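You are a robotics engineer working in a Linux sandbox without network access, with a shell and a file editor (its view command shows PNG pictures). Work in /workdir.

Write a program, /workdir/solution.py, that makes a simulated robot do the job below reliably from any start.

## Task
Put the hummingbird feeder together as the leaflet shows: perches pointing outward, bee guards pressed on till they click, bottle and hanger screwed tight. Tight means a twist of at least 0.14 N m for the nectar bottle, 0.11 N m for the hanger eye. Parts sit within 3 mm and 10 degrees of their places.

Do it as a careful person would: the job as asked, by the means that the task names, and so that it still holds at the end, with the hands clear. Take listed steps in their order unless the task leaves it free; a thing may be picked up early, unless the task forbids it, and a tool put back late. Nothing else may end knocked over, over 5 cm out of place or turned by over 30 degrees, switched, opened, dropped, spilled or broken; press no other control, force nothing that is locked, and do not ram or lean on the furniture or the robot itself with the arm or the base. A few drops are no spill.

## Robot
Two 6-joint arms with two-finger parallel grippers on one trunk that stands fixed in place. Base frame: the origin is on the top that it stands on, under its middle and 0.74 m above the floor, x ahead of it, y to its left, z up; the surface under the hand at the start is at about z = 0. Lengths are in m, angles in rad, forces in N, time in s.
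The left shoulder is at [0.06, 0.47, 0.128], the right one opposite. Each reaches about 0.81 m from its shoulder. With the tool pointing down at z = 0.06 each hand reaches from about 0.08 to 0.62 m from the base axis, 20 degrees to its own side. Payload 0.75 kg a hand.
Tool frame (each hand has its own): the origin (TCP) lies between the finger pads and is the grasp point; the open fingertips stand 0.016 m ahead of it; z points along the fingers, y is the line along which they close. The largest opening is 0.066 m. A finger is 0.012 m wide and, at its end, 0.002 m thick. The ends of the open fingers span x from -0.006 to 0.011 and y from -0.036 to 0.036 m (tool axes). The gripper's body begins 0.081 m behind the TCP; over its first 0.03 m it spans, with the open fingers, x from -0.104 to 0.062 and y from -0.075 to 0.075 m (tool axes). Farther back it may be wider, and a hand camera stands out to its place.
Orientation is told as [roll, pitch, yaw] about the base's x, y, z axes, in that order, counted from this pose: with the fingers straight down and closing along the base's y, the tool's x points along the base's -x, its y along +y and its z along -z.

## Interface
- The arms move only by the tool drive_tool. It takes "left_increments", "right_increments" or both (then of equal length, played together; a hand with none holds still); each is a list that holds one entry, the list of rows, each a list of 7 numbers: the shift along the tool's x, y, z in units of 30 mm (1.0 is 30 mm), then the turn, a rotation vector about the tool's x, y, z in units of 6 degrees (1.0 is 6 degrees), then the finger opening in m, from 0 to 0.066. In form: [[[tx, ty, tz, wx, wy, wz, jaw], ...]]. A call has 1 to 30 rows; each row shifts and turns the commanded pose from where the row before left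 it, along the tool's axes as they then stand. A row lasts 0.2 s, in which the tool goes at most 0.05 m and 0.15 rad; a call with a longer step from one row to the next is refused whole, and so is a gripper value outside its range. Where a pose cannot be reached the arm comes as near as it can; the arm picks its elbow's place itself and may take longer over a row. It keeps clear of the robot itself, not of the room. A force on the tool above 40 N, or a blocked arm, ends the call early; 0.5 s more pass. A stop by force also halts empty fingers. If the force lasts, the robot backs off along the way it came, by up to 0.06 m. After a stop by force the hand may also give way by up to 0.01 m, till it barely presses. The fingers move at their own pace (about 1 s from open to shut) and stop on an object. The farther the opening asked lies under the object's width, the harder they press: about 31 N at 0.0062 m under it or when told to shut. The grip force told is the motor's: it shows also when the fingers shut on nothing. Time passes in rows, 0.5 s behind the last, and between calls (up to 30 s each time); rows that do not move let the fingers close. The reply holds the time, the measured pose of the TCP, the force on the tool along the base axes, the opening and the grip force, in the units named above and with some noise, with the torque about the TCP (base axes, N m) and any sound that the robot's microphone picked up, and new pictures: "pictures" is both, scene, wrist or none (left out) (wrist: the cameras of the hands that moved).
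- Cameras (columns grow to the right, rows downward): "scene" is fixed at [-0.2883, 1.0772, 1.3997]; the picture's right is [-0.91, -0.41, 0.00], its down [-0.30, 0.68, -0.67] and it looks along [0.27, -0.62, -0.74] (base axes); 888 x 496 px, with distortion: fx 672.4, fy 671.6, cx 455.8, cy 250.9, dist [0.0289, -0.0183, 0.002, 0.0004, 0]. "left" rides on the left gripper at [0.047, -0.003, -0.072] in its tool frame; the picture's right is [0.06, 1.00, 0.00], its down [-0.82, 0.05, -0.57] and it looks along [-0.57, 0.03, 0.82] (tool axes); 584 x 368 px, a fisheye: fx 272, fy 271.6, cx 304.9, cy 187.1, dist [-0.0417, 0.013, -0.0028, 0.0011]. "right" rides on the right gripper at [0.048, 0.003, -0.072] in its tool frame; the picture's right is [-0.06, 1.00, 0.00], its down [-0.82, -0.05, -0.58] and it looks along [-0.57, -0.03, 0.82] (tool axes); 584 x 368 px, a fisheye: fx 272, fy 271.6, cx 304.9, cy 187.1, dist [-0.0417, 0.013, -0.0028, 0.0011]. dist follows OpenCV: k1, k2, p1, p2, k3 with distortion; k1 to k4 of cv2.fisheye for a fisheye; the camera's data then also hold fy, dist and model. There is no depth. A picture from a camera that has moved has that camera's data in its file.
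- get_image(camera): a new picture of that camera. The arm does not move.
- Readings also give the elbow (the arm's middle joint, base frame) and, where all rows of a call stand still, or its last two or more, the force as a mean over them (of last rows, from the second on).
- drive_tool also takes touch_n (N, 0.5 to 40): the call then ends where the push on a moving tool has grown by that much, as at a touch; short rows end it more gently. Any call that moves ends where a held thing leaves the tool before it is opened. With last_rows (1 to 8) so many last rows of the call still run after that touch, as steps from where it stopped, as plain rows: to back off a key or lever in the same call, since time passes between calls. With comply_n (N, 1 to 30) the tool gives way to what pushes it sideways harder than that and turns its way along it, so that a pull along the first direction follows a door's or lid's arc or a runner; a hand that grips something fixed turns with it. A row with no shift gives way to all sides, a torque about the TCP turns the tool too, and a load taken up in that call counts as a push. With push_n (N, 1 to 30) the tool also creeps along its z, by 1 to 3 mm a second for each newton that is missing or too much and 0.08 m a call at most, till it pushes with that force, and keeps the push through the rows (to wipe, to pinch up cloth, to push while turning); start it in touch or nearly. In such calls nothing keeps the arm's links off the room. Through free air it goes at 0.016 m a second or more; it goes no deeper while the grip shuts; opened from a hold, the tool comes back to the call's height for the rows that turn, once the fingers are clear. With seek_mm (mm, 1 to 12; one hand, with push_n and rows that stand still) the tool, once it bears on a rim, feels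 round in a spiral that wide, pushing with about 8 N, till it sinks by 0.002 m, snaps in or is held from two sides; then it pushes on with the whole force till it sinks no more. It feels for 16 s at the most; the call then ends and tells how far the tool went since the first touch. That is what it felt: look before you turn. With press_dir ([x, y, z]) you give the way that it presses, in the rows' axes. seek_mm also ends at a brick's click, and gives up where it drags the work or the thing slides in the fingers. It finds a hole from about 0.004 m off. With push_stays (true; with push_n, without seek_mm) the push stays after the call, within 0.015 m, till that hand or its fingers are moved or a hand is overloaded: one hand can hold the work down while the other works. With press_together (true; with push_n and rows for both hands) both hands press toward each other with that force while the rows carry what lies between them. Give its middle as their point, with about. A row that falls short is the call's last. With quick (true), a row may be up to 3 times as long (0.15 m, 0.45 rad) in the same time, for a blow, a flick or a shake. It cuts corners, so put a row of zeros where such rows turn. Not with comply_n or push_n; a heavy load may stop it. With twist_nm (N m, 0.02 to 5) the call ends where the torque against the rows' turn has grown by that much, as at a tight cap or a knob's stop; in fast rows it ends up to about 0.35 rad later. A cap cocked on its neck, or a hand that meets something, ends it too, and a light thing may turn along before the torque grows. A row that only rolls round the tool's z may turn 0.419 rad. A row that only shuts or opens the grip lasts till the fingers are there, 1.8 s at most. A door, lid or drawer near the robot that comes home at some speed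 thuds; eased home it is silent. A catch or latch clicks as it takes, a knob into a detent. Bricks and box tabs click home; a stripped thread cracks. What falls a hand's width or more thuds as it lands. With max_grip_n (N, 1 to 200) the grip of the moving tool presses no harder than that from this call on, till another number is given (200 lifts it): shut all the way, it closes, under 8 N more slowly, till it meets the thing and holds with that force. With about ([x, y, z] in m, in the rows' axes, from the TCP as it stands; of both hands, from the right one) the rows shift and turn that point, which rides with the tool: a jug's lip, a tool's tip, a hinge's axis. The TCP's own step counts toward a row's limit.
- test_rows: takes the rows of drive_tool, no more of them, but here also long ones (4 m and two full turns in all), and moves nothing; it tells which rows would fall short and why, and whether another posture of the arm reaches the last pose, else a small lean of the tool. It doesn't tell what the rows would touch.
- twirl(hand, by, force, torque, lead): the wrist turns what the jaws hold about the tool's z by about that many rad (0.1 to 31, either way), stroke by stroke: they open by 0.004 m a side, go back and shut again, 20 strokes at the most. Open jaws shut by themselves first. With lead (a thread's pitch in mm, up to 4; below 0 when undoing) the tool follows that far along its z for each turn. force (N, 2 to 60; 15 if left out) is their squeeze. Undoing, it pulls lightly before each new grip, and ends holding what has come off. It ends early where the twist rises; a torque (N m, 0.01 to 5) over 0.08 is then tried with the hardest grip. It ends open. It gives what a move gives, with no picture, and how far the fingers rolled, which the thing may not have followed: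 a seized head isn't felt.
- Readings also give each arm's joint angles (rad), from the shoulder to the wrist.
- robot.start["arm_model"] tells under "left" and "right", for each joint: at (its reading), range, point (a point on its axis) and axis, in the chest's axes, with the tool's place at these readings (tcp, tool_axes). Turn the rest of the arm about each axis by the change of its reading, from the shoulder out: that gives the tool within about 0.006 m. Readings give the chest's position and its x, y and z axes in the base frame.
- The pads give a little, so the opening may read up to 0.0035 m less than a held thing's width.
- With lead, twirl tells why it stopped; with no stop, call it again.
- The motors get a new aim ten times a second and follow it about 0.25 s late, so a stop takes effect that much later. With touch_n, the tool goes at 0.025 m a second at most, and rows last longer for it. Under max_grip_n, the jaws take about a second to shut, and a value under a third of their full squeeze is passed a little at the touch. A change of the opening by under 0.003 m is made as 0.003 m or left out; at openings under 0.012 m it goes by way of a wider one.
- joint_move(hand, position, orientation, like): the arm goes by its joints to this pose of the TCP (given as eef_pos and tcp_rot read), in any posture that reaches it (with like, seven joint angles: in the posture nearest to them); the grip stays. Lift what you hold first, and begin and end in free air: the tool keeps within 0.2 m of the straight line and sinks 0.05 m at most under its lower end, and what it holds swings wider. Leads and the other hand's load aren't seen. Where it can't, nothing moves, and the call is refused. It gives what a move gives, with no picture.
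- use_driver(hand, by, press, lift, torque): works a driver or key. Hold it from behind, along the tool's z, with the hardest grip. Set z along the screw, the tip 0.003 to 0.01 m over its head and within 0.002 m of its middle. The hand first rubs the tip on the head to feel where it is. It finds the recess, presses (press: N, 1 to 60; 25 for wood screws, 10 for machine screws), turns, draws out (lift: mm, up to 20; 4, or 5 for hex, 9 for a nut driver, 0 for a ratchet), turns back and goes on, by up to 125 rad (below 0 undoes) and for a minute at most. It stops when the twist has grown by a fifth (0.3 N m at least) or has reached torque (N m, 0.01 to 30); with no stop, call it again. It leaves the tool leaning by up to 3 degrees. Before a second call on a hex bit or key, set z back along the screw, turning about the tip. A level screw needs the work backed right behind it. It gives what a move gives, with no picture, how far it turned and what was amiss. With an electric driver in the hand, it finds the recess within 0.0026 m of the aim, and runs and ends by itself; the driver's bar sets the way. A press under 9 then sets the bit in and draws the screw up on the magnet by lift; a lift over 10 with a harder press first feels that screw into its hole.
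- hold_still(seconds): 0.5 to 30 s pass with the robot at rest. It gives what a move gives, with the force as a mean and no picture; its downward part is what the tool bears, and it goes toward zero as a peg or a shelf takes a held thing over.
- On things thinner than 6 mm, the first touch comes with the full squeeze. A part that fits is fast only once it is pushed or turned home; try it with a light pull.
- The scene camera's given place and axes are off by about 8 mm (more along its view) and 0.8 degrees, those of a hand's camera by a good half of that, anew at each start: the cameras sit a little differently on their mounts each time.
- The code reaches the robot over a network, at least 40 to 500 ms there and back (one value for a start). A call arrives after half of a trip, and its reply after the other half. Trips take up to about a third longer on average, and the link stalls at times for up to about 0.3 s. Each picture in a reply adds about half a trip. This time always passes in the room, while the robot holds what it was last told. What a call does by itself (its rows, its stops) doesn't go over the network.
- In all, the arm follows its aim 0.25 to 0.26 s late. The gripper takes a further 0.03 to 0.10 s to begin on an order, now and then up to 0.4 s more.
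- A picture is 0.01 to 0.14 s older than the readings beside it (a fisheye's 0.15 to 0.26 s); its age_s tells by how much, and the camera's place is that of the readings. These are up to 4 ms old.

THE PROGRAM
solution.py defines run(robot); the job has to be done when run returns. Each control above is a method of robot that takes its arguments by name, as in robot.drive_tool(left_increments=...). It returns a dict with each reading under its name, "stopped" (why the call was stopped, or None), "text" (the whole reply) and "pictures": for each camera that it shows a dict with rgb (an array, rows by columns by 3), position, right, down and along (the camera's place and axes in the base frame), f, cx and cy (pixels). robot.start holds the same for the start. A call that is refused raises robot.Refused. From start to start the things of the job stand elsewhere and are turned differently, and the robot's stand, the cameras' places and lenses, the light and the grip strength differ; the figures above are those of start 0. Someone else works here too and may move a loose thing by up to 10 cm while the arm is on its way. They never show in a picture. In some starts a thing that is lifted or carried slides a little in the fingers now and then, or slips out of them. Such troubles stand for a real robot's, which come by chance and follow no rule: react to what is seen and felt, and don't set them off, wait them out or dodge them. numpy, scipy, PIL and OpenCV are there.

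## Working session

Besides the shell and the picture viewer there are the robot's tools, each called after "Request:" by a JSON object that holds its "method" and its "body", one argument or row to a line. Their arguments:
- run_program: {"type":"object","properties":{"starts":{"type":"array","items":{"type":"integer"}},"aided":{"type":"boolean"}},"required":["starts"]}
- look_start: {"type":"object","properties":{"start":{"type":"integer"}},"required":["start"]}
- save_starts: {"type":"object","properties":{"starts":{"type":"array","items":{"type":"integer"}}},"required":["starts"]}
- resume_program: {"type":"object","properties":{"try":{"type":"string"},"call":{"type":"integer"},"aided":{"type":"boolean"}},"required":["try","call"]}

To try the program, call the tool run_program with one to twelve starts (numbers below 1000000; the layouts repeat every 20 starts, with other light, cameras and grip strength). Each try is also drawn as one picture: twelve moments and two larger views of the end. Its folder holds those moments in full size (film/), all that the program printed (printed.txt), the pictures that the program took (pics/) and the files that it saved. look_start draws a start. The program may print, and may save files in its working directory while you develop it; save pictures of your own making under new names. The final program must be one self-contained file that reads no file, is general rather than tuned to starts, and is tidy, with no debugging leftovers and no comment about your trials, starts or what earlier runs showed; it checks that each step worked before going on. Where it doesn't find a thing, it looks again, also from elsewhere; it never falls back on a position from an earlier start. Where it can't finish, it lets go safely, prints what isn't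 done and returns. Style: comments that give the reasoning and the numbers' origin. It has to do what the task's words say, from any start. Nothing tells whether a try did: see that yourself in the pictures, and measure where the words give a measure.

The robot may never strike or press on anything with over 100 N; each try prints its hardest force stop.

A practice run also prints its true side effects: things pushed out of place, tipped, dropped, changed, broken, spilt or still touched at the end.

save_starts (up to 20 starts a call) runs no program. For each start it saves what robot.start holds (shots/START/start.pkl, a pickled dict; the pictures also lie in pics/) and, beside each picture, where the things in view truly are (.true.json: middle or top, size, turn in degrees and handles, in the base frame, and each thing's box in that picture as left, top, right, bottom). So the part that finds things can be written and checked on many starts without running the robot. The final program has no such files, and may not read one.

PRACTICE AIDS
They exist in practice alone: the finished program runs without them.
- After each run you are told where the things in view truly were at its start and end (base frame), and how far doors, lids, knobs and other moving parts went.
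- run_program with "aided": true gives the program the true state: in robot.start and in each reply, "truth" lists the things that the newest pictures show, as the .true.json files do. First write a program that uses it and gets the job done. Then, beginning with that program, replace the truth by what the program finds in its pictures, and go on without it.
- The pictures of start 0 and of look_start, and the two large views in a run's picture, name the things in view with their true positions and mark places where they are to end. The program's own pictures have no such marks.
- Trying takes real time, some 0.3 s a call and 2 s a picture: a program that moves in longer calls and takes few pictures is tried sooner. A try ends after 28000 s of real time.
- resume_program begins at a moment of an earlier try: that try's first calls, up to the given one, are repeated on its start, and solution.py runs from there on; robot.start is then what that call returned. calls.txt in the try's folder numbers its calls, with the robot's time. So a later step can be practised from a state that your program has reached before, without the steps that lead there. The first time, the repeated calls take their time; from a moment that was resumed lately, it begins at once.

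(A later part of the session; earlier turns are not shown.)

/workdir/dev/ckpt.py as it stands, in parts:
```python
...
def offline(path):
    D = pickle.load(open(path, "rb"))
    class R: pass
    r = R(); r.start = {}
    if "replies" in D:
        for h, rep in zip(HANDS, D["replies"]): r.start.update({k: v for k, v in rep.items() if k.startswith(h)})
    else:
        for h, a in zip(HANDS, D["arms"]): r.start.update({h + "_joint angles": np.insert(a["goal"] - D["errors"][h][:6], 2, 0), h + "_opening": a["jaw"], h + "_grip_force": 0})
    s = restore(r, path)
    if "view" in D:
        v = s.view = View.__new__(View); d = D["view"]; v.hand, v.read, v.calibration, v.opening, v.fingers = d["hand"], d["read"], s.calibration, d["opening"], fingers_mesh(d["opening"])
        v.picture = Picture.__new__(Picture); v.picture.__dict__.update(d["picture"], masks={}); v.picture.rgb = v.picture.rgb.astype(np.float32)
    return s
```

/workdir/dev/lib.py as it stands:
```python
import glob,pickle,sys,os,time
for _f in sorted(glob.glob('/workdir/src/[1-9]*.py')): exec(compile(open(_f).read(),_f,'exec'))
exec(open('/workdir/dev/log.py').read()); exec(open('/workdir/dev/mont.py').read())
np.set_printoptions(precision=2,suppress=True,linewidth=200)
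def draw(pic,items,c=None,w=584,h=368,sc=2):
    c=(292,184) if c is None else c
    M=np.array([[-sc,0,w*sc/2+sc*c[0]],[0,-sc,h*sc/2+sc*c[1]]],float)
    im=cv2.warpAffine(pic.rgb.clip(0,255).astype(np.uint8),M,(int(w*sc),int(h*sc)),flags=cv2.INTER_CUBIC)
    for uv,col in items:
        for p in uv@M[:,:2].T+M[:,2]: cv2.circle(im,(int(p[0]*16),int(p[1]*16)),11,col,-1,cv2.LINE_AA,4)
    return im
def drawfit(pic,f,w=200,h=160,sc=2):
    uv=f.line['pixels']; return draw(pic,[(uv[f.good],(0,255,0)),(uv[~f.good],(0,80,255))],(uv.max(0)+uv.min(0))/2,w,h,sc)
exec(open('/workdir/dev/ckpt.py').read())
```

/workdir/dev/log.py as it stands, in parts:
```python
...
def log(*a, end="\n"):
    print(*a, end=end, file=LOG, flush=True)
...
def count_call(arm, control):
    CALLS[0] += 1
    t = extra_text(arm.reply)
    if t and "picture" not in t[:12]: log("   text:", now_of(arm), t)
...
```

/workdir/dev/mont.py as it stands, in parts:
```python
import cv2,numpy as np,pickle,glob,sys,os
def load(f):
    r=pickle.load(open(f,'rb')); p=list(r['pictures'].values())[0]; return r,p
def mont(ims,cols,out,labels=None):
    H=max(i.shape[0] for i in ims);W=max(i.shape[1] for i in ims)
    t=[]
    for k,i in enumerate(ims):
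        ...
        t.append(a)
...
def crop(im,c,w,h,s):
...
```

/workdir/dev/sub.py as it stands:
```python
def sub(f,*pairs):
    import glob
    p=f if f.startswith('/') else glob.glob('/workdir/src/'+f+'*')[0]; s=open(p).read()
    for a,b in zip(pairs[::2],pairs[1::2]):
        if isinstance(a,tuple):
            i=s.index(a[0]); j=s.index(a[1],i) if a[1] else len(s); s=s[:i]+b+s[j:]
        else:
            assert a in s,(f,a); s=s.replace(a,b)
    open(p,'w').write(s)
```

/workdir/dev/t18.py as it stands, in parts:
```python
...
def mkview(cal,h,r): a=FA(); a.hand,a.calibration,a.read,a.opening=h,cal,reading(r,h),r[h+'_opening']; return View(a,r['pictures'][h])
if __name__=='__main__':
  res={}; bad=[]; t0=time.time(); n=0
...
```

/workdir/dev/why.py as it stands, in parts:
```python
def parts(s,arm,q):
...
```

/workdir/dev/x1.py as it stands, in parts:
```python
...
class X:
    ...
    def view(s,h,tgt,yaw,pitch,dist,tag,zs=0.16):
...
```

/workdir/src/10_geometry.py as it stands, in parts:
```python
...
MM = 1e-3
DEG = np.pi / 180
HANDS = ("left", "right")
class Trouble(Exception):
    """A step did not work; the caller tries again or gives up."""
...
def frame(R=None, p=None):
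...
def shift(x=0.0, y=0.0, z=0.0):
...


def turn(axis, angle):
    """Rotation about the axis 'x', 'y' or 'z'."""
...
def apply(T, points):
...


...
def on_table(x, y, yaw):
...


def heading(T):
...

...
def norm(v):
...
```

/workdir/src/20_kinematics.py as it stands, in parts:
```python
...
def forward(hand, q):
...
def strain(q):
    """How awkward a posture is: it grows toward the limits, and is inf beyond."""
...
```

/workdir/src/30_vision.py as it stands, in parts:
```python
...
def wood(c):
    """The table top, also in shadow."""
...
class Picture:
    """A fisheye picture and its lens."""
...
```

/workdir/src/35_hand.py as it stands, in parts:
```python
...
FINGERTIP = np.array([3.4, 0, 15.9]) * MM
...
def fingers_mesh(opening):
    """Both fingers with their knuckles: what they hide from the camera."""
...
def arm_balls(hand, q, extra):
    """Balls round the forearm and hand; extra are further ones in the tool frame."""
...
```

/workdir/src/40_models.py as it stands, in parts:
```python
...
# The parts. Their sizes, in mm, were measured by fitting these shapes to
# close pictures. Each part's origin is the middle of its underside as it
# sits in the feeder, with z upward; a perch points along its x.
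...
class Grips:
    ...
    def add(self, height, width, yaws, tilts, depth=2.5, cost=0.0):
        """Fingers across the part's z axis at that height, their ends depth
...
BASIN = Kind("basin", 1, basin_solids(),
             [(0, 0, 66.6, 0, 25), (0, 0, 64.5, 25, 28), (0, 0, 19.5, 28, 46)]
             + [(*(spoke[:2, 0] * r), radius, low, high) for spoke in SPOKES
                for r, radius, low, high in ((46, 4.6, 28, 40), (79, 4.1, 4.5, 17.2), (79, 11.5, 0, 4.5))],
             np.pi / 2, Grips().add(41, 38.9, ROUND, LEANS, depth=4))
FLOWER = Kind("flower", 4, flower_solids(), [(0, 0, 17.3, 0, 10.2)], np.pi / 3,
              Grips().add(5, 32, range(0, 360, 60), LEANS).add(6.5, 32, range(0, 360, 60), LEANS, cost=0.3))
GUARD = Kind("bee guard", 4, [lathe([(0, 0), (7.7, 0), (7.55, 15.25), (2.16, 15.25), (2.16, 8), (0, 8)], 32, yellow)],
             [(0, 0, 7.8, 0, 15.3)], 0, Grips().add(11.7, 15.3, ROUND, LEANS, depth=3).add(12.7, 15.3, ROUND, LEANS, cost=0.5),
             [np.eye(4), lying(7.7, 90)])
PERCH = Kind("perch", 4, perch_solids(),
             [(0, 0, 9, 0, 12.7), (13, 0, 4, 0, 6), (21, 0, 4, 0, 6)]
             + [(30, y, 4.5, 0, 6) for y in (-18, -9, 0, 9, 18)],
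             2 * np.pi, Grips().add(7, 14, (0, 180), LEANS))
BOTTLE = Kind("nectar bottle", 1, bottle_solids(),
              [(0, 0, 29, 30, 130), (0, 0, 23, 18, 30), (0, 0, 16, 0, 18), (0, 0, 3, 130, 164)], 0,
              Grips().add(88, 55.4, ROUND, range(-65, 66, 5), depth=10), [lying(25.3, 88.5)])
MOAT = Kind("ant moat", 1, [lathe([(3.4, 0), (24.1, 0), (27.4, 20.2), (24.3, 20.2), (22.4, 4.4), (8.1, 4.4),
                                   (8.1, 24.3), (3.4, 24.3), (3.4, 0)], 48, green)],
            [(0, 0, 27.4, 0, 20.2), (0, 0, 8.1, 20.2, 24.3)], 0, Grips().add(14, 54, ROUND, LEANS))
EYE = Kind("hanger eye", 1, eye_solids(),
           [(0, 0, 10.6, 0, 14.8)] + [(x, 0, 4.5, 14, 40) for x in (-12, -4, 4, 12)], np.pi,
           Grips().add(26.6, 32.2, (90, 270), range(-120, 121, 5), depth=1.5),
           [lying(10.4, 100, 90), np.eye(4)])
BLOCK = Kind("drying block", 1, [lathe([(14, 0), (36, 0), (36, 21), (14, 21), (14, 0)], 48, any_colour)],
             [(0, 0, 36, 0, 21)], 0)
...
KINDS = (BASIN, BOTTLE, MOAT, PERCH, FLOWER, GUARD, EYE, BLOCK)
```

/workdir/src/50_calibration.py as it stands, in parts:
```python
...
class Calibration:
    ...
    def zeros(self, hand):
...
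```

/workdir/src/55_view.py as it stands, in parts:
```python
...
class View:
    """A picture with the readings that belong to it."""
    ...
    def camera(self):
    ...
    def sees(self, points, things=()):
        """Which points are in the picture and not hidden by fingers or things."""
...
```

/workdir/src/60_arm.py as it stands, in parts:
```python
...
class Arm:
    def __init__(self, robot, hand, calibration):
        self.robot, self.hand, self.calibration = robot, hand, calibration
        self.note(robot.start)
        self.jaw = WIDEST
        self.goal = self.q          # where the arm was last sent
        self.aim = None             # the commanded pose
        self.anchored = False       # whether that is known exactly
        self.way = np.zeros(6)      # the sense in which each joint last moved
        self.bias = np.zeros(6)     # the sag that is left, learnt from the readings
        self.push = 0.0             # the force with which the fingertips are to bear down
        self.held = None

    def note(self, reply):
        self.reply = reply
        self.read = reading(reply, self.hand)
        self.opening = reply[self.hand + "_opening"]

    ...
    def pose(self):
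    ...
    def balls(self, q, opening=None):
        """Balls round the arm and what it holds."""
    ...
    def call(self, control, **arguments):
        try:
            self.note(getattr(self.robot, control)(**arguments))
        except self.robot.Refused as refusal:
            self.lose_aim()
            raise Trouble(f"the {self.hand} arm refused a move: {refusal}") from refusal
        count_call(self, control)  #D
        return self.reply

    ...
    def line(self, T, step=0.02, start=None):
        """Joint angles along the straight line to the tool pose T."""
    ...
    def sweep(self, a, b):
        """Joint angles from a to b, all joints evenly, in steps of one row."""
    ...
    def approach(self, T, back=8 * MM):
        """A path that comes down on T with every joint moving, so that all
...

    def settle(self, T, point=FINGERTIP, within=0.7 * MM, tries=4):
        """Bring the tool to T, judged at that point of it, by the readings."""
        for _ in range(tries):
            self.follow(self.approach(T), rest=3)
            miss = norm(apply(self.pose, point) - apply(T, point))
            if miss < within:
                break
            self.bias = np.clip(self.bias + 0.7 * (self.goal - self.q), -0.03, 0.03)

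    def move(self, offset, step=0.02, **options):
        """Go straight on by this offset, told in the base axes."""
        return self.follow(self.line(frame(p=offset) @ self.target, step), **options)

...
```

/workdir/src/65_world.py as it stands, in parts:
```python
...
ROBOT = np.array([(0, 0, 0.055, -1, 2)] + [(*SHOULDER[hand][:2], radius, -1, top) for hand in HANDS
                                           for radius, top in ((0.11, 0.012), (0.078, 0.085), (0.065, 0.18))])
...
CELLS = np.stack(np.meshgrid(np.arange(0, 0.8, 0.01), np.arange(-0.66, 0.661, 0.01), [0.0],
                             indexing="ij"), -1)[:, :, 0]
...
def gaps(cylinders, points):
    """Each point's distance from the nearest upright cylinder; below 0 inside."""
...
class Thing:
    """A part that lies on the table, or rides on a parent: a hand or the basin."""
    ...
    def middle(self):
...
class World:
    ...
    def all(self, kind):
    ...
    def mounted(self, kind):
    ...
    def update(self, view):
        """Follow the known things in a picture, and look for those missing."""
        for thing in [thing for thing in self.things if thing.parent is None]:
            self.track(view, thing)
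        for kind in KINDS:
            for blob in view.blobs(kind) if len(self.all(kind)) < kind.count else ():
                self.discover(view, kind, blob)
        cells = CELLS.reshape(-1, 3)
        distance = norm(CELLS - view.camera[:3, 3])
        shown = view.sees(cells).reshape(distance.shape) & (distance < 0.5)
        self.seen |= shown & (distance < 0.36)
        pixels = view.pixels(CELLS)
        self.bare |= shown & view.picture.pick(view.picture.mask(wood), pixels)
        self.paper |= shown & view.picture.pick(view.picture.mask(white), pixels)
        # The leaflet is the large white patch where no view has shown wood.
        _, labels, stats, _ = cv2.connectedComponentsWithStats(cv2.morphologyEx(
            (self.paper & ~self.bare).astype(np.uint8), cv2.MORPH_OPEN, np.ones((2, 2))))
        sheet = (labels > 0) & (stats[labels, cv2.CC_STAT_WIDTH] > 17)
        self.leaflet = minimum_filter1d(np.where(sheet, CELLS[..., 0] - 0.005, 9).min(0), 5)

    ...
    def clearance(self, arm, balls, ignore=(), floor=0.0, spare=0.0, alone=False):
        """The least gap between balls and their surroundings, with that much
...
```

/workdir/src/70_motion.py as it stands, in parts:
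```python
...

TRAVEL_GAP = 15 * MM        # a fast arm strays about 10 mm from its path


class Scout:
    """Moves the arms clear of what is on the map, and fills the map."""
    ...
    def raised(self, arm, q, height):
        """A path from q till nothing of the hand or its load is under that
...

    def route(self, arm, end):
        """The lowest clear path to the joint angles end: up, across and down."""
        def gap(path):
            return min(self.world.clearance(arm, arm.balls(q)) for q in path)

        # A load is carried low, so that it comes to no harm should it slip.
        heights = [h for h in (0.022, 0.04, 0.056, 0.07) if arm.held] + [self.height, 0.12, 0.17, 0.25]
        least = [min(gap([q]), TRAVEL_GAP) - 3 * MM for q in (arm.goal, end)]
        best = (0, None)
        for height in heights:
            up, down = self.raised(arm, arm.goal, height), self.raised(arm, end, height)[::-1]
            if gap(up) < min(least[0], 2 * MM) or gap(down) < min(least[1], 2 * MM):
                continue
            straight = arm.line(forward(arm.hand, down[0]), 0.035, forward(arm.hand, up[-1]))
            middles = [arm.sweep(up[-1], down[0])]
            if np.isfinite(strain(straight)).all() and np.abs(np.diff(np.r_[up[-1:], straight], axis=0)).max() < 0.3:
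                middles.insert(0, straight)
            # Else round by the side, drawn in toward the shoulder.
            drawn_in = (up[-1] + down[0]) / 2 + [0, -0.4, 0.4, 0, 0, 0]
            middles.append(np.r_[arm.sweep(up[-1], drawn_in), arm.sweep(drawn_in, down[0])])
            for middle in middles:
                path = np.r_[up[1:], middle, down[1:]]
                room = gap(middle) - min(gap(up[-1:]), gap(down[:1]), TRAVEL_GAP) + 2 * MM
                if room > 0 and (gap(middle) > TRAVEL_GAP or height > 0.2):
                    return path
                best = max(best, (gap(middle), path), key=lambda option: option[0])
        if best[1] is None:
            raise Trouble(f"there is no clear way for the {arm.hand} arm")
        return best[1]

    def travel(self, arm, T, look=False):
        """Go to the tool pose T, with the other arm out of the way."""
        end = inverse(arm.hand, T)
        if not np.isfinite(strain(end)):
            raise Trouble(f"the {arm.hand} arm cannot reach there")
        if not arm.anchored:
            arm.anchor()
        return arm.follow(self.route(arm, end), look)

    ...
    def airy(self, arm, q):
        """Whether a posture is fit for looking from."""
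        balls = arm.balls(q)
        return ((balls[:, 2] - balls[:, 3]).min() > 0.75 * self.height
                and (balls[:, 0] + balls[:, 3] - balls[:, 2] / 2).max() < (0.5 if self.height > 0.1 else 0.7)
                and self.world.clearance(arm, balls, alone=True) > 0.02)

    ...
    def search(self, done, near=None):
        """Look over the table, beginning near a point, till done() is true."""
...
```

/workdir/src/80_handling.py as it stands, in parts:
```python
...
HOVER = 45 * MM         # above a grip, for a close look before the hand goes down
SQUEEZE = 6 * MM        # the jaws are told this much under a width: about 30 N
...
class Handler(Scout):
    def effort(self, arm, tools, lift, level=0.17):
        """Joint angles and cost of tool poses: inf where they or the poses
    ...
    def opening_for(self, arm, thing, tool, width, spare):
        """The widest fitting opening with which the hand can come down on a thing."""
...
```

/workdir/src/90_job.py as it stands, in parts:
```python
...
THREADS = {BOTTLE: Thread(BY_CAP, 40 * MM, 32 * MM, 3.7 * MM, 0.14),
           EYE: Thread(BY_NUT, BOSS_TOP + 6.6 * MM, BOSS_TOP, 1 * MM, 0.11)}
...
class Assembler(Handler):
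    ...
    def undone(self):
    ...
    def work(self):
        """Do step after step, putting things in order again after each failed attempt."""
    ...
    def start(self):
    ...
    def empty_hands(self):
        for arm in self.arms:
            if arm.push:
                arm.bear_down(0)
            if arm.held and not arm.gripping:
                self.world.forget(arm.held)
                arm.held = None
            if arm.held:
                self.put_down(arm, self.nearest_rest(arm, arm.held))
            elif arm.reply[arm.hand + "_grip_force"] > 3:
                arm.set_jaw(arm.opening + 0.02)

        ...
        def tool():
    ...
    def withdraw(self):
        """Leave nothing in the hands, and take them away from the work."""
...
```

```bash
cd /workdir; python3 - <<'E'
import json,glob
for s in (2,10):
    T={}
    for f in glob.glob(f'shots/{s}/pics/*.true.json'):
        d=json.load(open(f))
        for t in (d if isinstance(d,list) else d['things']): T[(t['name'],tuple(t['centre']))]=t
    print(s,len(T)); 
    if s==2:
        for t in T.values(): print({k:v for k,v in t.items() if k!='box'})
for s in range(20):
    T=set()
    for f in glob.glob(f'shots/{s}/pics/*.true.json'):
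        d=json.load(open(f))
        for t in (d if isinstance(d,list) else d['things']): T.add((t['name'],tuple(t['centre'])))
    print(s,len(T),end='; ')
E
```

```text
2 16
{'name': 'feeder basin', 'centre': [0.265, 0.068, 0.023], 'size': [0.176, 0.176, 0.046], 'yaw': 12.0, 'tilt': 0, 'foot_top_z': [0.0, 0.046]}
{'name': 'feeder flower', 'centre': [0.106, 0.322, 0.005], 'size': [0.033, 0.033, 0.01], 'yaw': 57.0, 'tilt': 0, 'foot_top_z': [0.0, 0.01]}
{'name': 'feeder perch', 'centre': [0.392, 0.272, 0.007], 'size': [0.04, 0.042, 0.013], 'yaw': -68.0, 'tilt': 0, 'foot_top_z': [0.0, 0.013]}
{'name': 'feeder flower', 'centre': [0.418, 0.041, 0.005], 'size': [0.033, 0.033, 0.01], 'yaw': 166.0, 'tilt': 0, 'foot_top_z': [0.0, 0.01]}
{'name': 'feeder perch', 'centre': [0.556, 0.002, 0.007], 'size': [0.04, 0.042, 0.013], 'yaw': 35.0, 'tilt': 0, 'foot_top_z': [0.0, 0.013]}
{'name': 'feeder flower', 'centre': [0.243, 0.289, 0.005], 'size': [0.033, 0.033, 0.01], 'yaw': -28.0, 'tilt': 0, 'foot_top_z': [0.0, 0.01]}
{'name': 'feeder perch', 'centre': [0.417, 0.119, 0.007], 'size': [0.04, 0.042, 0.013], 'yaw': 137.0, 'tilt': 0, 'foot_top_z': [0.0, 0.013]}
{'name': 'feeder flower', 'centre': [0.326, 0.355, 0.005], 'size': [0.033, 0.033, 0.01], 'yaw': -63.0, 'tilt': 0, 'foot_top_z': [0.0, 0.01]}
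{'name': 'feeder perch', 'centre': [0.398, 0.372, 0.007], 'size': [0.04, 0.042, 0.013], 'yaw': -143.0, 'tilt': 0, 'foot_top_z': [0.0, 0.013]}
{'name': 'ant moat', 'centre': [0.474, -0.404, 0.012], 'size': [0.055, 0.055, 0.024], 'yaw': 18.0, 'tilt': 0, 'foot_top_z': [0.0, 0.024]}
{'name': 'bee guard', 'centre': [0.423, -0.178, 0.008], 'size': [0.016, 0.016, 0.015], 'yaw': 165.0, 'tilt': 0, 'foot_top_z': [0.0, 0.015]}
{'name': 'bee guard', 'centre': [0.227, -0.231, 0.008], 'size': [0.016, 0.016, 0.015], 'yaw': -166.0, 'tilt': 0, 'foot_top_z': [0.0, 0.015]}
{'name': 'bee guard', 'centre': [0.231, -0.073, 0.008], 'size': [0.016, 0.016, 0.015], 'yaw': -78.0, 'tilt': 0, 'foot_top_z': [0.0, 0.015]}
{'name': 'bee guard', 'centre': [0.124, -0.242, 0.008], 'size': [0.016, 0.016, 0.015], 'yaw': -167.0, 'tilt': 0, 'foot_top_z': [0.0, 0.015]}
{'name': 'nectar bottle', 'centre': [0.539, -0.24, 0.028], 'size': [0.058, 0.058, 0.164], 'yaw': -15.0, 'tilt': 88, 'foot_top_z': [-0.011, 0.067]}
{'name': 'hanger eye', 'centre': [0.442, -0.031, 0.007], 'size': [0.033, 0.021, 0.043], 'yaw': -54.0, 'tilt': 100, 'foot_top_z': [-0.007, 0.021]}
10 16
0 16; 1 16; 2 16; 3 16; 4 16; 5 16; 6 16; 7 16; 8 16; 9 16; 10 16; 11 16; 12 16; 13 16; 14 16; 15 16; 16 16; 17 16; 18 16; 19 16; 
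```

```bash
cd /workdir; grep -B6 "cannot reach there 879" runs/019_start22/log.txt | cut -c1-150; grep -B9 "cannot reach there 1241" runs/019_start25/log.txt | cut -c1-150;  grep -B14 "STEP set_up_basin 1075" runs/019_start25/log.txt | cut -c1-150
```

```text
  held share 0.79 0.63 n 31 d [ 0.045  0.02  -0.184] [-0.3 -0.3 -0. ] 92
  see basin share 0.85 0.82 n 104 tries 1 z -0.4 tilt [-2.  3.] d [-0.8 -0.3  0.1] 93
  line up [-5.114 -0.065 21.613]
  held share 0.86 0.42 n 38 d [ 0.379  0.115 -3.453] [  0.2 -17.5   0.2] 94
  see basin share 0.92 0.80 n 109 tries 1 z -0.5 tilt [-1. -1.] d [ 1.1 -0.2 -0.1] 95
  line up [ 1.029  1.287 13.786]
TROUBLE the right arm cannot reach there 879.2
  held share 0.95 0.38 n 36 d [ 1.434 -0.353  0.014] [ 0.4 13.7  0.1] 146
  see basin share 0.91 0.83 n 191 tries 1 z -0.2 tilt [ 1. -3.] d [ 0.6 -0.5  0.3] 147
  line up [-4.322 -0.55  23.144]
  held share 0.74 0.46 n 28 d [-1.087  0.398 -0.786] [ -0.3 -13.6  -0.5] 148
  see basin share 0.95 0.81 n 224 tries 1 z -0.2 tilt [ 1. -3.] d [-0.3  0.1  0. ] 149
  line up [ 2.827  0.793 11.005]
  held share 0.69 0.39 n 34 d [ 1.496 -0.358 -4.622] [ -0.2 -15.1  -0.1] 150
  see basin share 0.90 0.83 n 198 tries 1 z -0.8 tilt [ 2. -2.] d [-0.6  0.  -0.6] 151
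  line up [ 2.762  0.216 15.865]
TROUBLE the right arm cannot reach there 1241.9
  held share 0.61 0.35 n 30 d [ 0.228  0.06  -0.602] [ 0.  -0.7  0.2] 119
  see basin share 0.85 0.72 n 139 tries 1 z 0.2 tilt [0. 0.] d [-1.7 -2.4  0.1] 120
  line up [ 1.381  3.36  10.006]
  held share 0.69 0.40 n 34 d [ 0.006 -0.048 -0.166] [-0.  -0.4  0.2] 121
  see basin share 0.90 0.69 n 144 tries 1 z 0.4 tilt [1. 1.] d [-1.  -2.6  0.2] 122
  line up [ 0.664  2.656 10.171]
  down [-1.019 -0.306  4.616] [1.5, 4.2, 10.4]
  down [-1.019 -0.306  4.616] [1.1, 1.3, 11.4]
  press 6 [-1.21  -0.904  4.335] [0.8, -1.4, 15.5]
   text: 1068.8 heard: snap
  press 11 [-1.147 -0.575  0.854] [1.7, 0.8, 21.2]
  see basin share 0.89 0.81 n 117 tries 1 z -0.3 tilt [1. 2.] d [-2.3 -2.3 -0.7] 123
  seated bee guard share 1.00 1.00 n 39 [-0.248 -0.237 -0.712] [-0.9  0.6  0.4] 124
SAVED s409_add_guard 1075.5
STEP set_up_basin 1075.5
```

```bash
cd /workdir; python3 - <<'E'
import re,glob
for d in sorted(glob.glob('runs/019_*')):
    out=[];step=''
    for l in open(d+'/log.txt'):
        if l.startswith('STEP'): step=l.split()[1]; out.append('|'+step[0]) if 'guard' in step else None
        if 'guard' in step:
            m=re.search(r'press (\d+) \[(.*?)\]',l)
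            if m: out.append('%s:%.0f'%(m.group(1),float(m.group(2).split()[2])))
            if 'snap' in l and 'heard' in l: out.append('*')
    print(d[-2:],' '.join(out)[:520])
E
python3 - <<'E'
exec(open('/workdir/dev/lib.py').read())
for d in sorted(glob.glob('/workdir/runs/019_*')):
    f=glob.glob(d+'/s*_start.pkl')
    if f:
        s=offline(f[0]); lf=s.world.leaflet; ok=lf<9
        print(d[-2:],[t.middle[:2] for t in s.world.all(BLOCK)],len(s.world.things),'leaf y',CELLS[0,ok,1][[0,-1]],'x',np.unique(lf[ok].round(2)))
E
```

```text
20 
21 |a 6:-8 11:-8 16:-8 21:-8 25:-8 29:-8 33:-8 |p 6:1 * 11:-1 |a 6:-1 11:-1 16:-1 21:-1 25:-2 29:-2 33:-2 |p 6:-0 * 11:-1 |a 6:-1 11:-1 16:-1 21:-2 * 25:-4 |a 6:-1 11:-1 16:-1 21:-4 * 25:-7 |p |p |a |p |a |a
22 |a 6:-1 11:-1 * 16:-2 |a 6:2 11:2 * 16:-1 |a |a 6:-2 11:-2 * 16:-2 |a 6:3 * 11:2 |p 6:0 11:-0 16:1 21:-0 25:-0 29:-0 33:-0 |a |p 6:1 11:0 16:0 21:0 25:-0 29:1 33:1 |a |p 6:0 11:1 16:0 21:0 25:-0 29:-0 33:-0 |p 6:1 11:1 16:0 21:0 25:1 29:0 33:1 |a |p 6:-1 11:0 16:0 21:-1 25:-1 29:-1 33:-0 |a |p 6:-0 11:-0 16:-0 21:-0 25:-0 29:-0 33:-0 |p 6:-0 11:0 16:1 21:1 25:0 29:0 33:0 |a |p 6:0 11:1 16:1 21:1 25:1 29:1 |p 6:0 11:0 16:0 21:0 25:0 29:0 33:0 |p 6:0 11:0 16:0 21:0 25:0 29:0 33:0 |p 6:1 11:1 16:1 21:1 25:1 29:1 33:1 
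23 |a 6:2 11:2 * 16:1 |a 6:1 * 11:-0 |a 6:1 * 11:1 |a * 6:-0 |a |p 6:-1 11:-1 16:-1 21:-1 25:-1 29:-1 33:-1 |a |p 6:-1 11:-1 16:-1 21:-1 25:-2 29:-2 33:-2 |p 6:-1 11:-1 16:-1 21:-1 25:-1 29:-1 33:-1 |a |p 6:-1 11:-2 16:-2 21:-2 25:-2 29:-2 33:-2 |p 6:-2 11:-2 16:-2 21:-2 25:-1 29:-1 33:-1 |a
24 |a 6:-0 11:-1 16:-1 21:-1 25:-2 * 29:-4 |a
25 |a 6:-1 * 11:-1 |a 6:4 * 11:1 |a |a 6:-5 11:-6 * 16:-6 |a 6:0 11:0 16:-5 21:-5 25:-5 29:-5 33:-5 |p 6:-0 11:-0 16:0 21:1 25:1 29:1 33:1 |p 6:1 11:1 16:1 * 21:0
26 |a 6:3 11:1 16:-2 21:-2 25:-2 29:-2 33:-2 |p 6:1 11:1 16:1 * 21:0 |a 6:0 11:-0 16:-2 21:-3 25:-4 29:-4 33:-4 |p 6:1 11:1 16:1 * 21:-0 |a 6:3 11:2 * 16:1 |a 6:-1 11:-1 16:-1 21:-4 25:-4 29:-4 * 33:-5 |a |p 6:-1 11:-1 16:-1 21:-1 25:-1 29:-1 33:-1 |p 6:0 11:0 16:0 21:0 25:0 29:0 33:0 |a |p 6:0 11:0 16:0 21:0 25:1 29:1 33:1 |a |p 6:-0 11:1 16:0 21:0 25:-0 29:-0 33:-0 |a |p 6:0 11:-1 16:-1 21:-1 25:-1 29:-1 33:-1 |p 6:-0 11:-0 16:-0 21:-0 25:-0 29:-1 33:-1 |a |p |p |p |p 6:-2 11:-2 16:-1 21:-1 25:-2 29:-2 33:-2 |p 6:-1
27 
28 |a 6:-1 11:-1 16:-1 * 21:-2 |a 6:-2 11:-2 * 16:-3 |a 6:-1 11:-1 16:-1 * 21:-3 |a 6:1 11:2 * 16:1
29 
21 [array([ 0.33, -0.33])] 17 leaf y [-0.19  0.26] x [0.6  0.62 0.64 0.66]
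22 [array([ 0.34, -0.33])] 17 leaf y [-0.14  0.31] x [0.62 0.64 0.66]
23 [array([ 0.33, -0.34])] 17 leaf y [-0.19  0.26] x [0.57]
24 [array([ 0.27, -0.49])] 17 leaf y [-0.66  0.66] x [-0.    0.04  0.05  0.06  0.08  0.1   0.55  0.62  0.78]
25 [array([ 0.33, -0.44])] 17 leaf y [-0.23  0.25] x [0.6  0.62 0.72]
26 [array([ 0.28, -0.29])] 17 leaf y [-0.12  0.38] x [0.57 0.58 0.76 0.78]
28 [array([ 0.34, -0.33])] 16 leaf y [-0.13  0.33] x [0.62 0.64 0.7 ]
29 [array([ 0.28, -0.29])] 15 leaf y [-0.66  0.26] x [0.04 0.05 0.06 0.08 0.1  0.12 0.14 0.56 0.57 0.66 0.78]
```

```bash
cd /workdir; python3 - <<'E'
exec(open('/workdir/dev/sub.py').read())
# --- arm
sub('60','''        self.held = None

    def note''','''        self.held = None
        self.clicks = 0             # heard during this arm's moves

    def note''',
'''        count_call(self, control)  #D
''','''        self.clicks += "snap" in self.reply["text"] or "click" in self.reply["text"]
        count_call(self, control)  #D
''',
('    def settle(','    def move('),'''    def settle(self, T, point=FINGERTIP, within=0.8 * MM, tries=4):
        """Bring the tool to T, judged at that point of it, by the readings."""
        for _ in range(tries):
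            self.follow(self.approach(T), rest=3)
            miss = norm((apply(self.pose, point) - apply(T, point)) * [1, 1, 0.6])
            # Friction scatters each landing by about 0.7 mm, so a small miss teaches little.
            gain = np.interp(miss, [1.5 * MM, 4 * MM], [0.3, 0.7])
            self.bias = np.clip(self.bias + gain * (self.goal - self.q), -0.03, 0.03)
            if miss < within:
                break

''')
# --- leaflet
sub('65','''        # The leaflet is the large white patch where no view has shown wood.
''','''        # The leaflet is the large white patch at the back where no view has shown wood.
''','(self.paper & ~self.bare).astype','(self.paper & ~self.bare & (CELLS[..., 0] > 0.45)).astype')
# --- routes
sub('70',('    def route(','    def travel('),'''    def crossings(self, arm, a, b):
        """Paths from posture a to posture b, the plainest first."""
        straight = arm.line(forward(arm.hand, b), 0.035, forward(arm.hand, a))
        if np.isfinite(strain(straight)).all() and np.abs(np.diff(np.r_[[a], straight], axis=0)).max() < 0.3:
            yield straight
        yield arm.sweep(a, b)
        # The hand's cameras swing wide as it rolls, so it first turns away from
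        # the mast, or draws in toward its shoulder, or both.
        for outward, inward in ((0.2, 0), (0, 0.5), (0.35, 0.5), (0.2, 1), (0.6, 1)):
            a2, b2 = (q + np.r_[-outward * (q[0] > 0.6), inward * (DRAWN_IN - q[1:3]), 0, 0, 0] for q in (a, b))
            yield np.r_[arm.sweep(a, a2), arm.sweep(a2, b2), arm.sweep(b2, b)]

    def route(self, arm, end):
        """The lowest clear path to the joint angles end: up, across and down."""
        def gap(path):
            least = np.inf
            for q in path:
                least = min(least, self.world.clearance(arm, arm.balls(q)))
                if least < -0.02:
                    break
            return least

        # A load is carried low, so that it comes to no harm should it slip.
        heights = [h for h in (0.022, 0.04, 0.056, 0.07) if arm.held] + [self.height, 0.12, 0.17, 0.25]
        least = [min(gap([q]), TRAVEL_GAP) - 3 * MM for q in (arm.goal, end)]
        best = (min(*least, 0), None)
        for height in heights:
            up, down = self.raised(arm, arm.goal, height), self.raised(arm, end, height)[::-1]
            if gap(up) < min(least[0], 2 * MM) or gap(down) < min(least[1], 2 * MM):
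                continue
            for middle in itertools.islice(self.crossings(arm, up[-1], down[0]), 2 if height < 0.07 else None):
                path, room = np.r_[up[1:], middle, down[1:]], gap(middle)
                if room > TRAVEL_GAP:
                    return path
                best = max(best, (room - 0.02 * height, path), key=lambda option: option[0])
        if best[1] is None:
            raise Trouble(f"there is no clear way for the {arm.hand} arm")
        return best[1]

''',
'''strays about 10 mm from its path
''','''strays about 10 mm from its path
DRAWN_IN = np.array([-0.35, 1.95])      # shoulder and elbow with the hand high and near
''',
'''                and self.world.clearance(arm, balls, alone=True) > 0.02)''',
'''                and (gaps(ROBOT[:1], balls[:, :3]) - balls[:, 3]).min() > 0.045
                and self.world.clearance(arm, balls, alone=True) > 0.025)''')
E
cat > dev/mock.py <<'E'
# planning-level mock: perfect arms, perfect sight. usage: mock.py seeds...   (seed<20: that layout; else mixed layouts with a mover)
exec(open('/workdir/dev/lib.py').read())
import json, traceback
LOG=open(os.devnull,'w')
def snap(*a,**k): return 0
def save(*a,**k): pass
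def tr(*a): return ''
def truth_of(*a): return ''
NAMES={'feeder basin':BASIN,'feeder flower':FLOWER,'feeder perch':PERCH,'ant moat':MOAT,'bee guard':GUARD,'nectar bottle':BOTTLE,'hanger eye':EYE}
def layout(n):
    T={}
    for f in glob.glob(f'/workdir/shots/{n}/pics/*.true.json'):
        d=json.load(open(f))
        for t in (d if isinstance(d,list) else d['things']): T[(t['name'],tuple(t['centre']))]=t
    return [(NAMES[t['name']],np.array(t['centre'][:2]),t['yaw']*DEG) for t in T.values()]
def pose_of(kind,xy,yaw):
    rest=kind.rests[0]; return on_table(*xy,yaw)@frame(p=-apply(rest,kind.middle)*[1,1,0])@rest
def apart(kind,P,things,gap=0.025):
    a=apply(P,kind.cloud[::8])[:,:2]
    return gaps(ROBOT,np.c_[a,np.full(len(a),.005)]).min()>0.015 and all(norm(a[:,None]-apply(t.pose,t.kind.cloud[::8])[:,:2]).min()>gap and norm(apply(P,kind.middle)[:2]-t.middle[:2])>0.04+0.06*(BASIN in (kind,t.kind)) for t in things)
class Refused(Exception): pass
class Fake:
    Refused=Refused
    def __init__(s,n):
        s.start=pickle.load(open(f'/workdir/shots/{n%20}/start.pkl','rb')); s.t=0; s.state={k:v for k,v in s.start.items() if k.startswith(HANDS)}
    def reply(s): return dict(s.state,time_s=s.t,stopped=None,text='',pictures=dict(left=None,right=None))
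PIC=None
class FFit:
    def __init__(s,P): s.place,s.share,s.inner,s.count,s.pose=P,1.,1.,100,P
def v_init(s,arm,data): s.hand,s.calibration,s.picture,s.read,s.fingers,s.opening=arm.hand,arm.calibration,PIC,arm.read,fingers_mesh(arm.opening),arm.opening
View.__init__=v_init
View.fit=lambda s,kind,guess,*a,**k: FFit(guess)
View.locate=lambda s,*a,**k: FFit(TRUE[0].pose)
Arm.command_for=lambda s,q:q
def follow(s,path,look=False,rest=0):
    if np.isnan(path).any(): raise Trouble(f"the {s.hand} arm cannot reach there")
    R=s.robot; w=S.world
    for q in path:
        s.goal=q
        if len(path)>1 and S.surveyed:
            g=w.clearance(s,arm_balls(s.hand,q,np.zeros((0,4))))
            if g<WORST[0]: WORST[:]=[g,traceback.extract_stack()[-2].name+'/'+STEP[0]]
    R.t+=0.2*(len(path)+max(rest,5*look))+0.8
    op=s.opening; g=0
    if s.jaw<op-2*MM and rest==2 and not len(path) and s.jaw!=5*MM: op=s.jaw+SQUEEZE-1.5*MM; g=30
    elif s.gripping and s.jaw<op: g=30
    else: op=s.jaw
    R.state.update({s.hand+'_joint angles':np.insert(s.goal,2,0),s.hand+'_opening':op,s.hand+'_grip_force':g})
    s.note(R.reply())
    return View(s,None) if look else None
Arm.follow=follow
def anchor(s): s.anchored=True
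Arm.anchor=anchor
def update(w,view):
    d=norm(CELLS-view.camera[:3,3]); w.seen|=view.sees(CELLS.reshape(-1,3)).reshape(d.shape)&(d<0.36)
    if not w.things: w.things=list(TRUE); w.basin=TRUE[0]; w.leaflet=np.where(np.abs(CELLS[0,:,1]-LEAF[1])<0.23,LEAF[0],9.)
    if MOVER and S.surveyed and traceback.extract_stack()[-2].name=='take' and RNG.random()<0.12:
        t=min([t for t in w.things if t.parent is None and t.kind is not BLOCK],key=lambda t:norm(t.middle-view.tool[:3,3]))
        for _ in range(20):
            a=RNG.random()*7; P=frame(p=t.middle+RNG.uniform(.04,.1)*np.r_[np.cos(a),np.sin(a),0])@turn('z',RNG.normal()*.5)@frame(p=-t.middle)@t.pose
            m=apply(P,t.kind.middle)
            if apart(t.kind,P,[o for o in w.things if o is not t]) and 0.08<m[0]<0.57 and abs(m[1])<0.5 and not (t.kind is BASIN and w.mounted(FLOWER)): t.local=P; break
    for t in w.things: t.view=view
World.update=update
Scout.spot_basin=lambda s,view:(TRUE[0].middle,(1,1))
def cal_add(c,hand,read,fit): c.places=[np.r_[TRUE[0].pose[:2,3],heading(TRUE[0].pose)]]
Calibration.add=cal_add
Assembler.measure=lambda s,t,v:True
Assembler.seated=lambda s,*a:True
World.absent=lambda *a:False
Assembler.press_home=lambda s,arm,*a,**k:RNG.random()<0.6 or not arm.held
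_stroke=Assembler.stroke
def stroke(s,arm,thing,*a,**k):
    _stroke(s,arm,thing,*a,**k); th=THREADS[thing.kind]
    thing.local=shift(z=max(th.home-thing.local[2,3],-th.pitch*1.5))@thing.local
    return 1.0*(thing.local[2,3]<th.home+1e-4)
Assembler.stroke=stroke
COUNT=collections.Counter(); STEP=['']
def log(*a,end=''):
    if a[0]=='STEP': STEP[0]=a[1]
    if a[0]=='hover': COSTS.append(float(a[3][5:]))
    if a[0]=='  put': COUNT[STEP[0]]+=1
    if a[0]=='TROUBLE' and not isinstance(a[1],Trouble): print(a[1])
    if VERB: print(*a)
VERB=os.environ.get('V')
def setup(n):
    global RNG,TRUE,MOVER,LEAF,PIC,S,WORST,COSTS
    RNG=np.random.default_rng(n); MOVER=n>=20; TRUE=[]; WORST=[9,'']; COSTS=[]; COUNT.clear()
    order=lambda L:sorted(L,key=lambda t:KINDS.index(t[0]))
    for k,(kind,xy,yaw) in enumerate(order(layout(n%20))):
        for _ in range(300):
            if n>=20: kind,xy,yaw=order(layout(RNG.integers(20)))[k]; xy=xy+RNG.normal(size=2)*.01; yaw=RNG.random()*7
            P=pose_of(kind,xy,yaw)
            if n<20 or apart(kind,P,TRUE): break
        TRUE.append(Thing(kind,P))
    for _ in range(300):
        P=on_table(RNG.uniform(.27,.34),RNG.uniform(-.5,-.28),0)
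        if apart(BLOCK,P,TRUE): TRUE.append(Thing(BLOCK,P)); break
    xmax=max(apply(t.pose,t.kind.cloud)[:,0].max() for t in TRUE if -.2<t.middle[1]<.3)
    LEAF=(max(RNG.uniform(.57,.62),xmax+.025),RNG.uniform(.02,.1))
    R=Fake(n); PIC=Picture(R.start['pictures']['left']); S=Assembler(R); return S
def go(n):
    t0=time.time(); S=setup(n); print(n,end=': ')
    try: S.work()
    except Exception as e: print('GIVE UP',STEP[0],end=' ')
    S.withdraw()
    print(S.undone() or 'ok','sim %d cpu %d'%(S.robot.t,time.time()-t0),'puts',{k[4:]:v for k,v in COUNT.items()},'maxcost %.0f'%max(COSTS+[0]),'body gap %.0f %s'%(WORST[0]*1e3,WORST[1]) if WORST[0]<0.002 else '',flush=True)
if __name__=='__main__':
    for n in sys.argv[1:]: go(int(n))
E
timeout 550 python3 dev/mock.py 0 2
```

```text
0: T444: 'there is nowhere to put the bee guard'); T447: 'there is nowhere to put the bee guard'); T449: 'there is nowhere to put the bee guard'); T452: 'there is nowhere to put the bee guard'); T455: 'there is nowhere to put the bee guard'); T458: 'there is nowhere to put the bee guard'); T461: 'there is nowhere to put the bee guard'); GIVE UP add_guard ['4 bee guard', '4 perch', '1 nectar bottle', '1 ant moat', '1 hanger eye'] sim 465 cpu 31 puts {'up_basin': 1} maxcost 0 
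2: T861: 'there is nowhere to put the nectar bottle'); T867: 'there is nowhere to put the nectar bottle'); T871: 'there is nowhere to put the nectar bottle'); T876: 'there is nowhere to put the nectar bottle'); T882: 'there is nowhere to put the nectar bottle'); T887: 'there is nowhere to put the nectar bottle'); T892: 'there is nowhere to put the nectar bottle'); GIVE UP add_bottle ['1 nectar bottle', '1 ant moat', '1 hanger eye'] sim 896 cpu 4 puts {'up_basin': 2, 'perch': 1} maxcost 5 
```

```bash
cd /workdir; python3 - <<'E'
exec(open('/workdir/dev/mock.py').read().split("if __name__")[0]); exec(open('/workdir/dev/why.py').read())
S=setup(0); S.start()
for t in S.world.things: print(t.kind.name,t.middle[:2],end='; ')
print()
for t in S.world.all(GUARD)+S.world.all(EYE):
    for arm in S.arms:
        picks=t.pose@t.kind.grips.tool; q,c=S.effort(arm,picks,HOVER); ok=np.nonzero(np.isfinite(c))[0]
        res=collections.Counter()
        for k in ok:
            arm.jaw=arm.opening=t.kind.grips.width[k]+.012
            o=S.opening_for(arm,t,picks[k],t.kind.grips.width[k],3*MM); res[o if o else parts(S,arm,q[k]).rsplit(' ',1)[0]]+=1
        print(t.kind.name,t.middle[:2],arm.hand,len(ok),dict(res))
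E
```

```text
basin [ 0.2  -0.14]; nectar bottle [ 0.44 -0.27]; ant moat [ 0.48 -0.1 ]; perch [0.44 0.23]; perch [0.26 0.36]; perch [0.47 0.14]; perch [0.53 0.04]; flower [ 0.35 -0.07]; flower [0.36 0.23]; flower [0.21 0.17]; flower [0.42 0.02]; bee guard [ 0.45 -0.32]; bee guard [ 0.33 -0.29]; bee guard [ 0.12 -0.28]; bee guard [ 0.6 -0.3]; hanger eye [ 0.12 -0.33]; drying block [ 0.31 -0.44]; 
bee guard [ 0.45 -0.32] left 0 {}
bee guard [ 0.45 -0.32] right 452 {'nectar bottle': 435, 'floor': 14, 'drying block': 3}
bee guard [ 0.33 -0.29] left 0 {}
bee guard [ 0.33 -0.29] right 458 {np.float64(0.0413): 341, 'nectar bottle': 54, 'floor': 19, np.float64(0.0273): 14, 'basin': 19, 'drying block': 11}
bee guard [ 0.12 -0.28] left 8 {'mast': 2, 'basin': 4, 'floor': 2}
bee guard [ 0.12 -0.28] right 384 {np.float64(0.0413): 332, 'floor': 26, 'basin': 22, 'feet': 4}
bee guard [ 0.6 -0.3] left 0 {}
bee guard [ 0.6 -0.3] right 281 {np.float64(0.0413): 246, 'floor': 12, 'leaf': 7, 'nectar bottle': 16}
hanger eye [ 0.12 -0.33] left 0 {}
hanger eye [ 0.12 -0.33] right 22 {'floor': 5, np.float64(0.0442): 9, np.float64(0.05820000000000001): 6, np.float64(0.05020000000000001): 2}
```

```bash
cd /workdir; python3 - <<'E'
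exec(open('/workdir/dev/mock.py').read().split("if __name__")[0])
for n in (1,2,3,5,6):
    s=offline(glob.glob('/workdir/runs/019_start2%d/s*_start.pkl'%n)[0]); L=layout(n)
    for kind in (BOTTLE,EYE,PERCH):
        t=s.world.all(kind)[0]; k,xy,yaw=min([l for l in L if l[0] is kind],key=lambda l:norm(l[1]-t.middle[:2]))
        h=np.arctan2(*t.pose[1::-1,2]) if kind is not PERCH else heading(t.pose)
        print(kind.name[:5],'%.0f vs %.0f'%(h/DEG,yaw/DEG),end='; ')
    print()
E
```

```text
necta -2 vs -97; hange 121 vs -149; perch 71 vs 71; 
necta 82 vs -15; hange -143 vs -54; perch 138 vs 137; 
necta 171 vs 75; hange -98 vs -9; perch 55 vs 55; 
necta -5 vs -99; hange 173 vs -97; perch -66 vs -65; 
necta -87 vs 177; hange 154 vs -115; perch 41 vs 41; 
```

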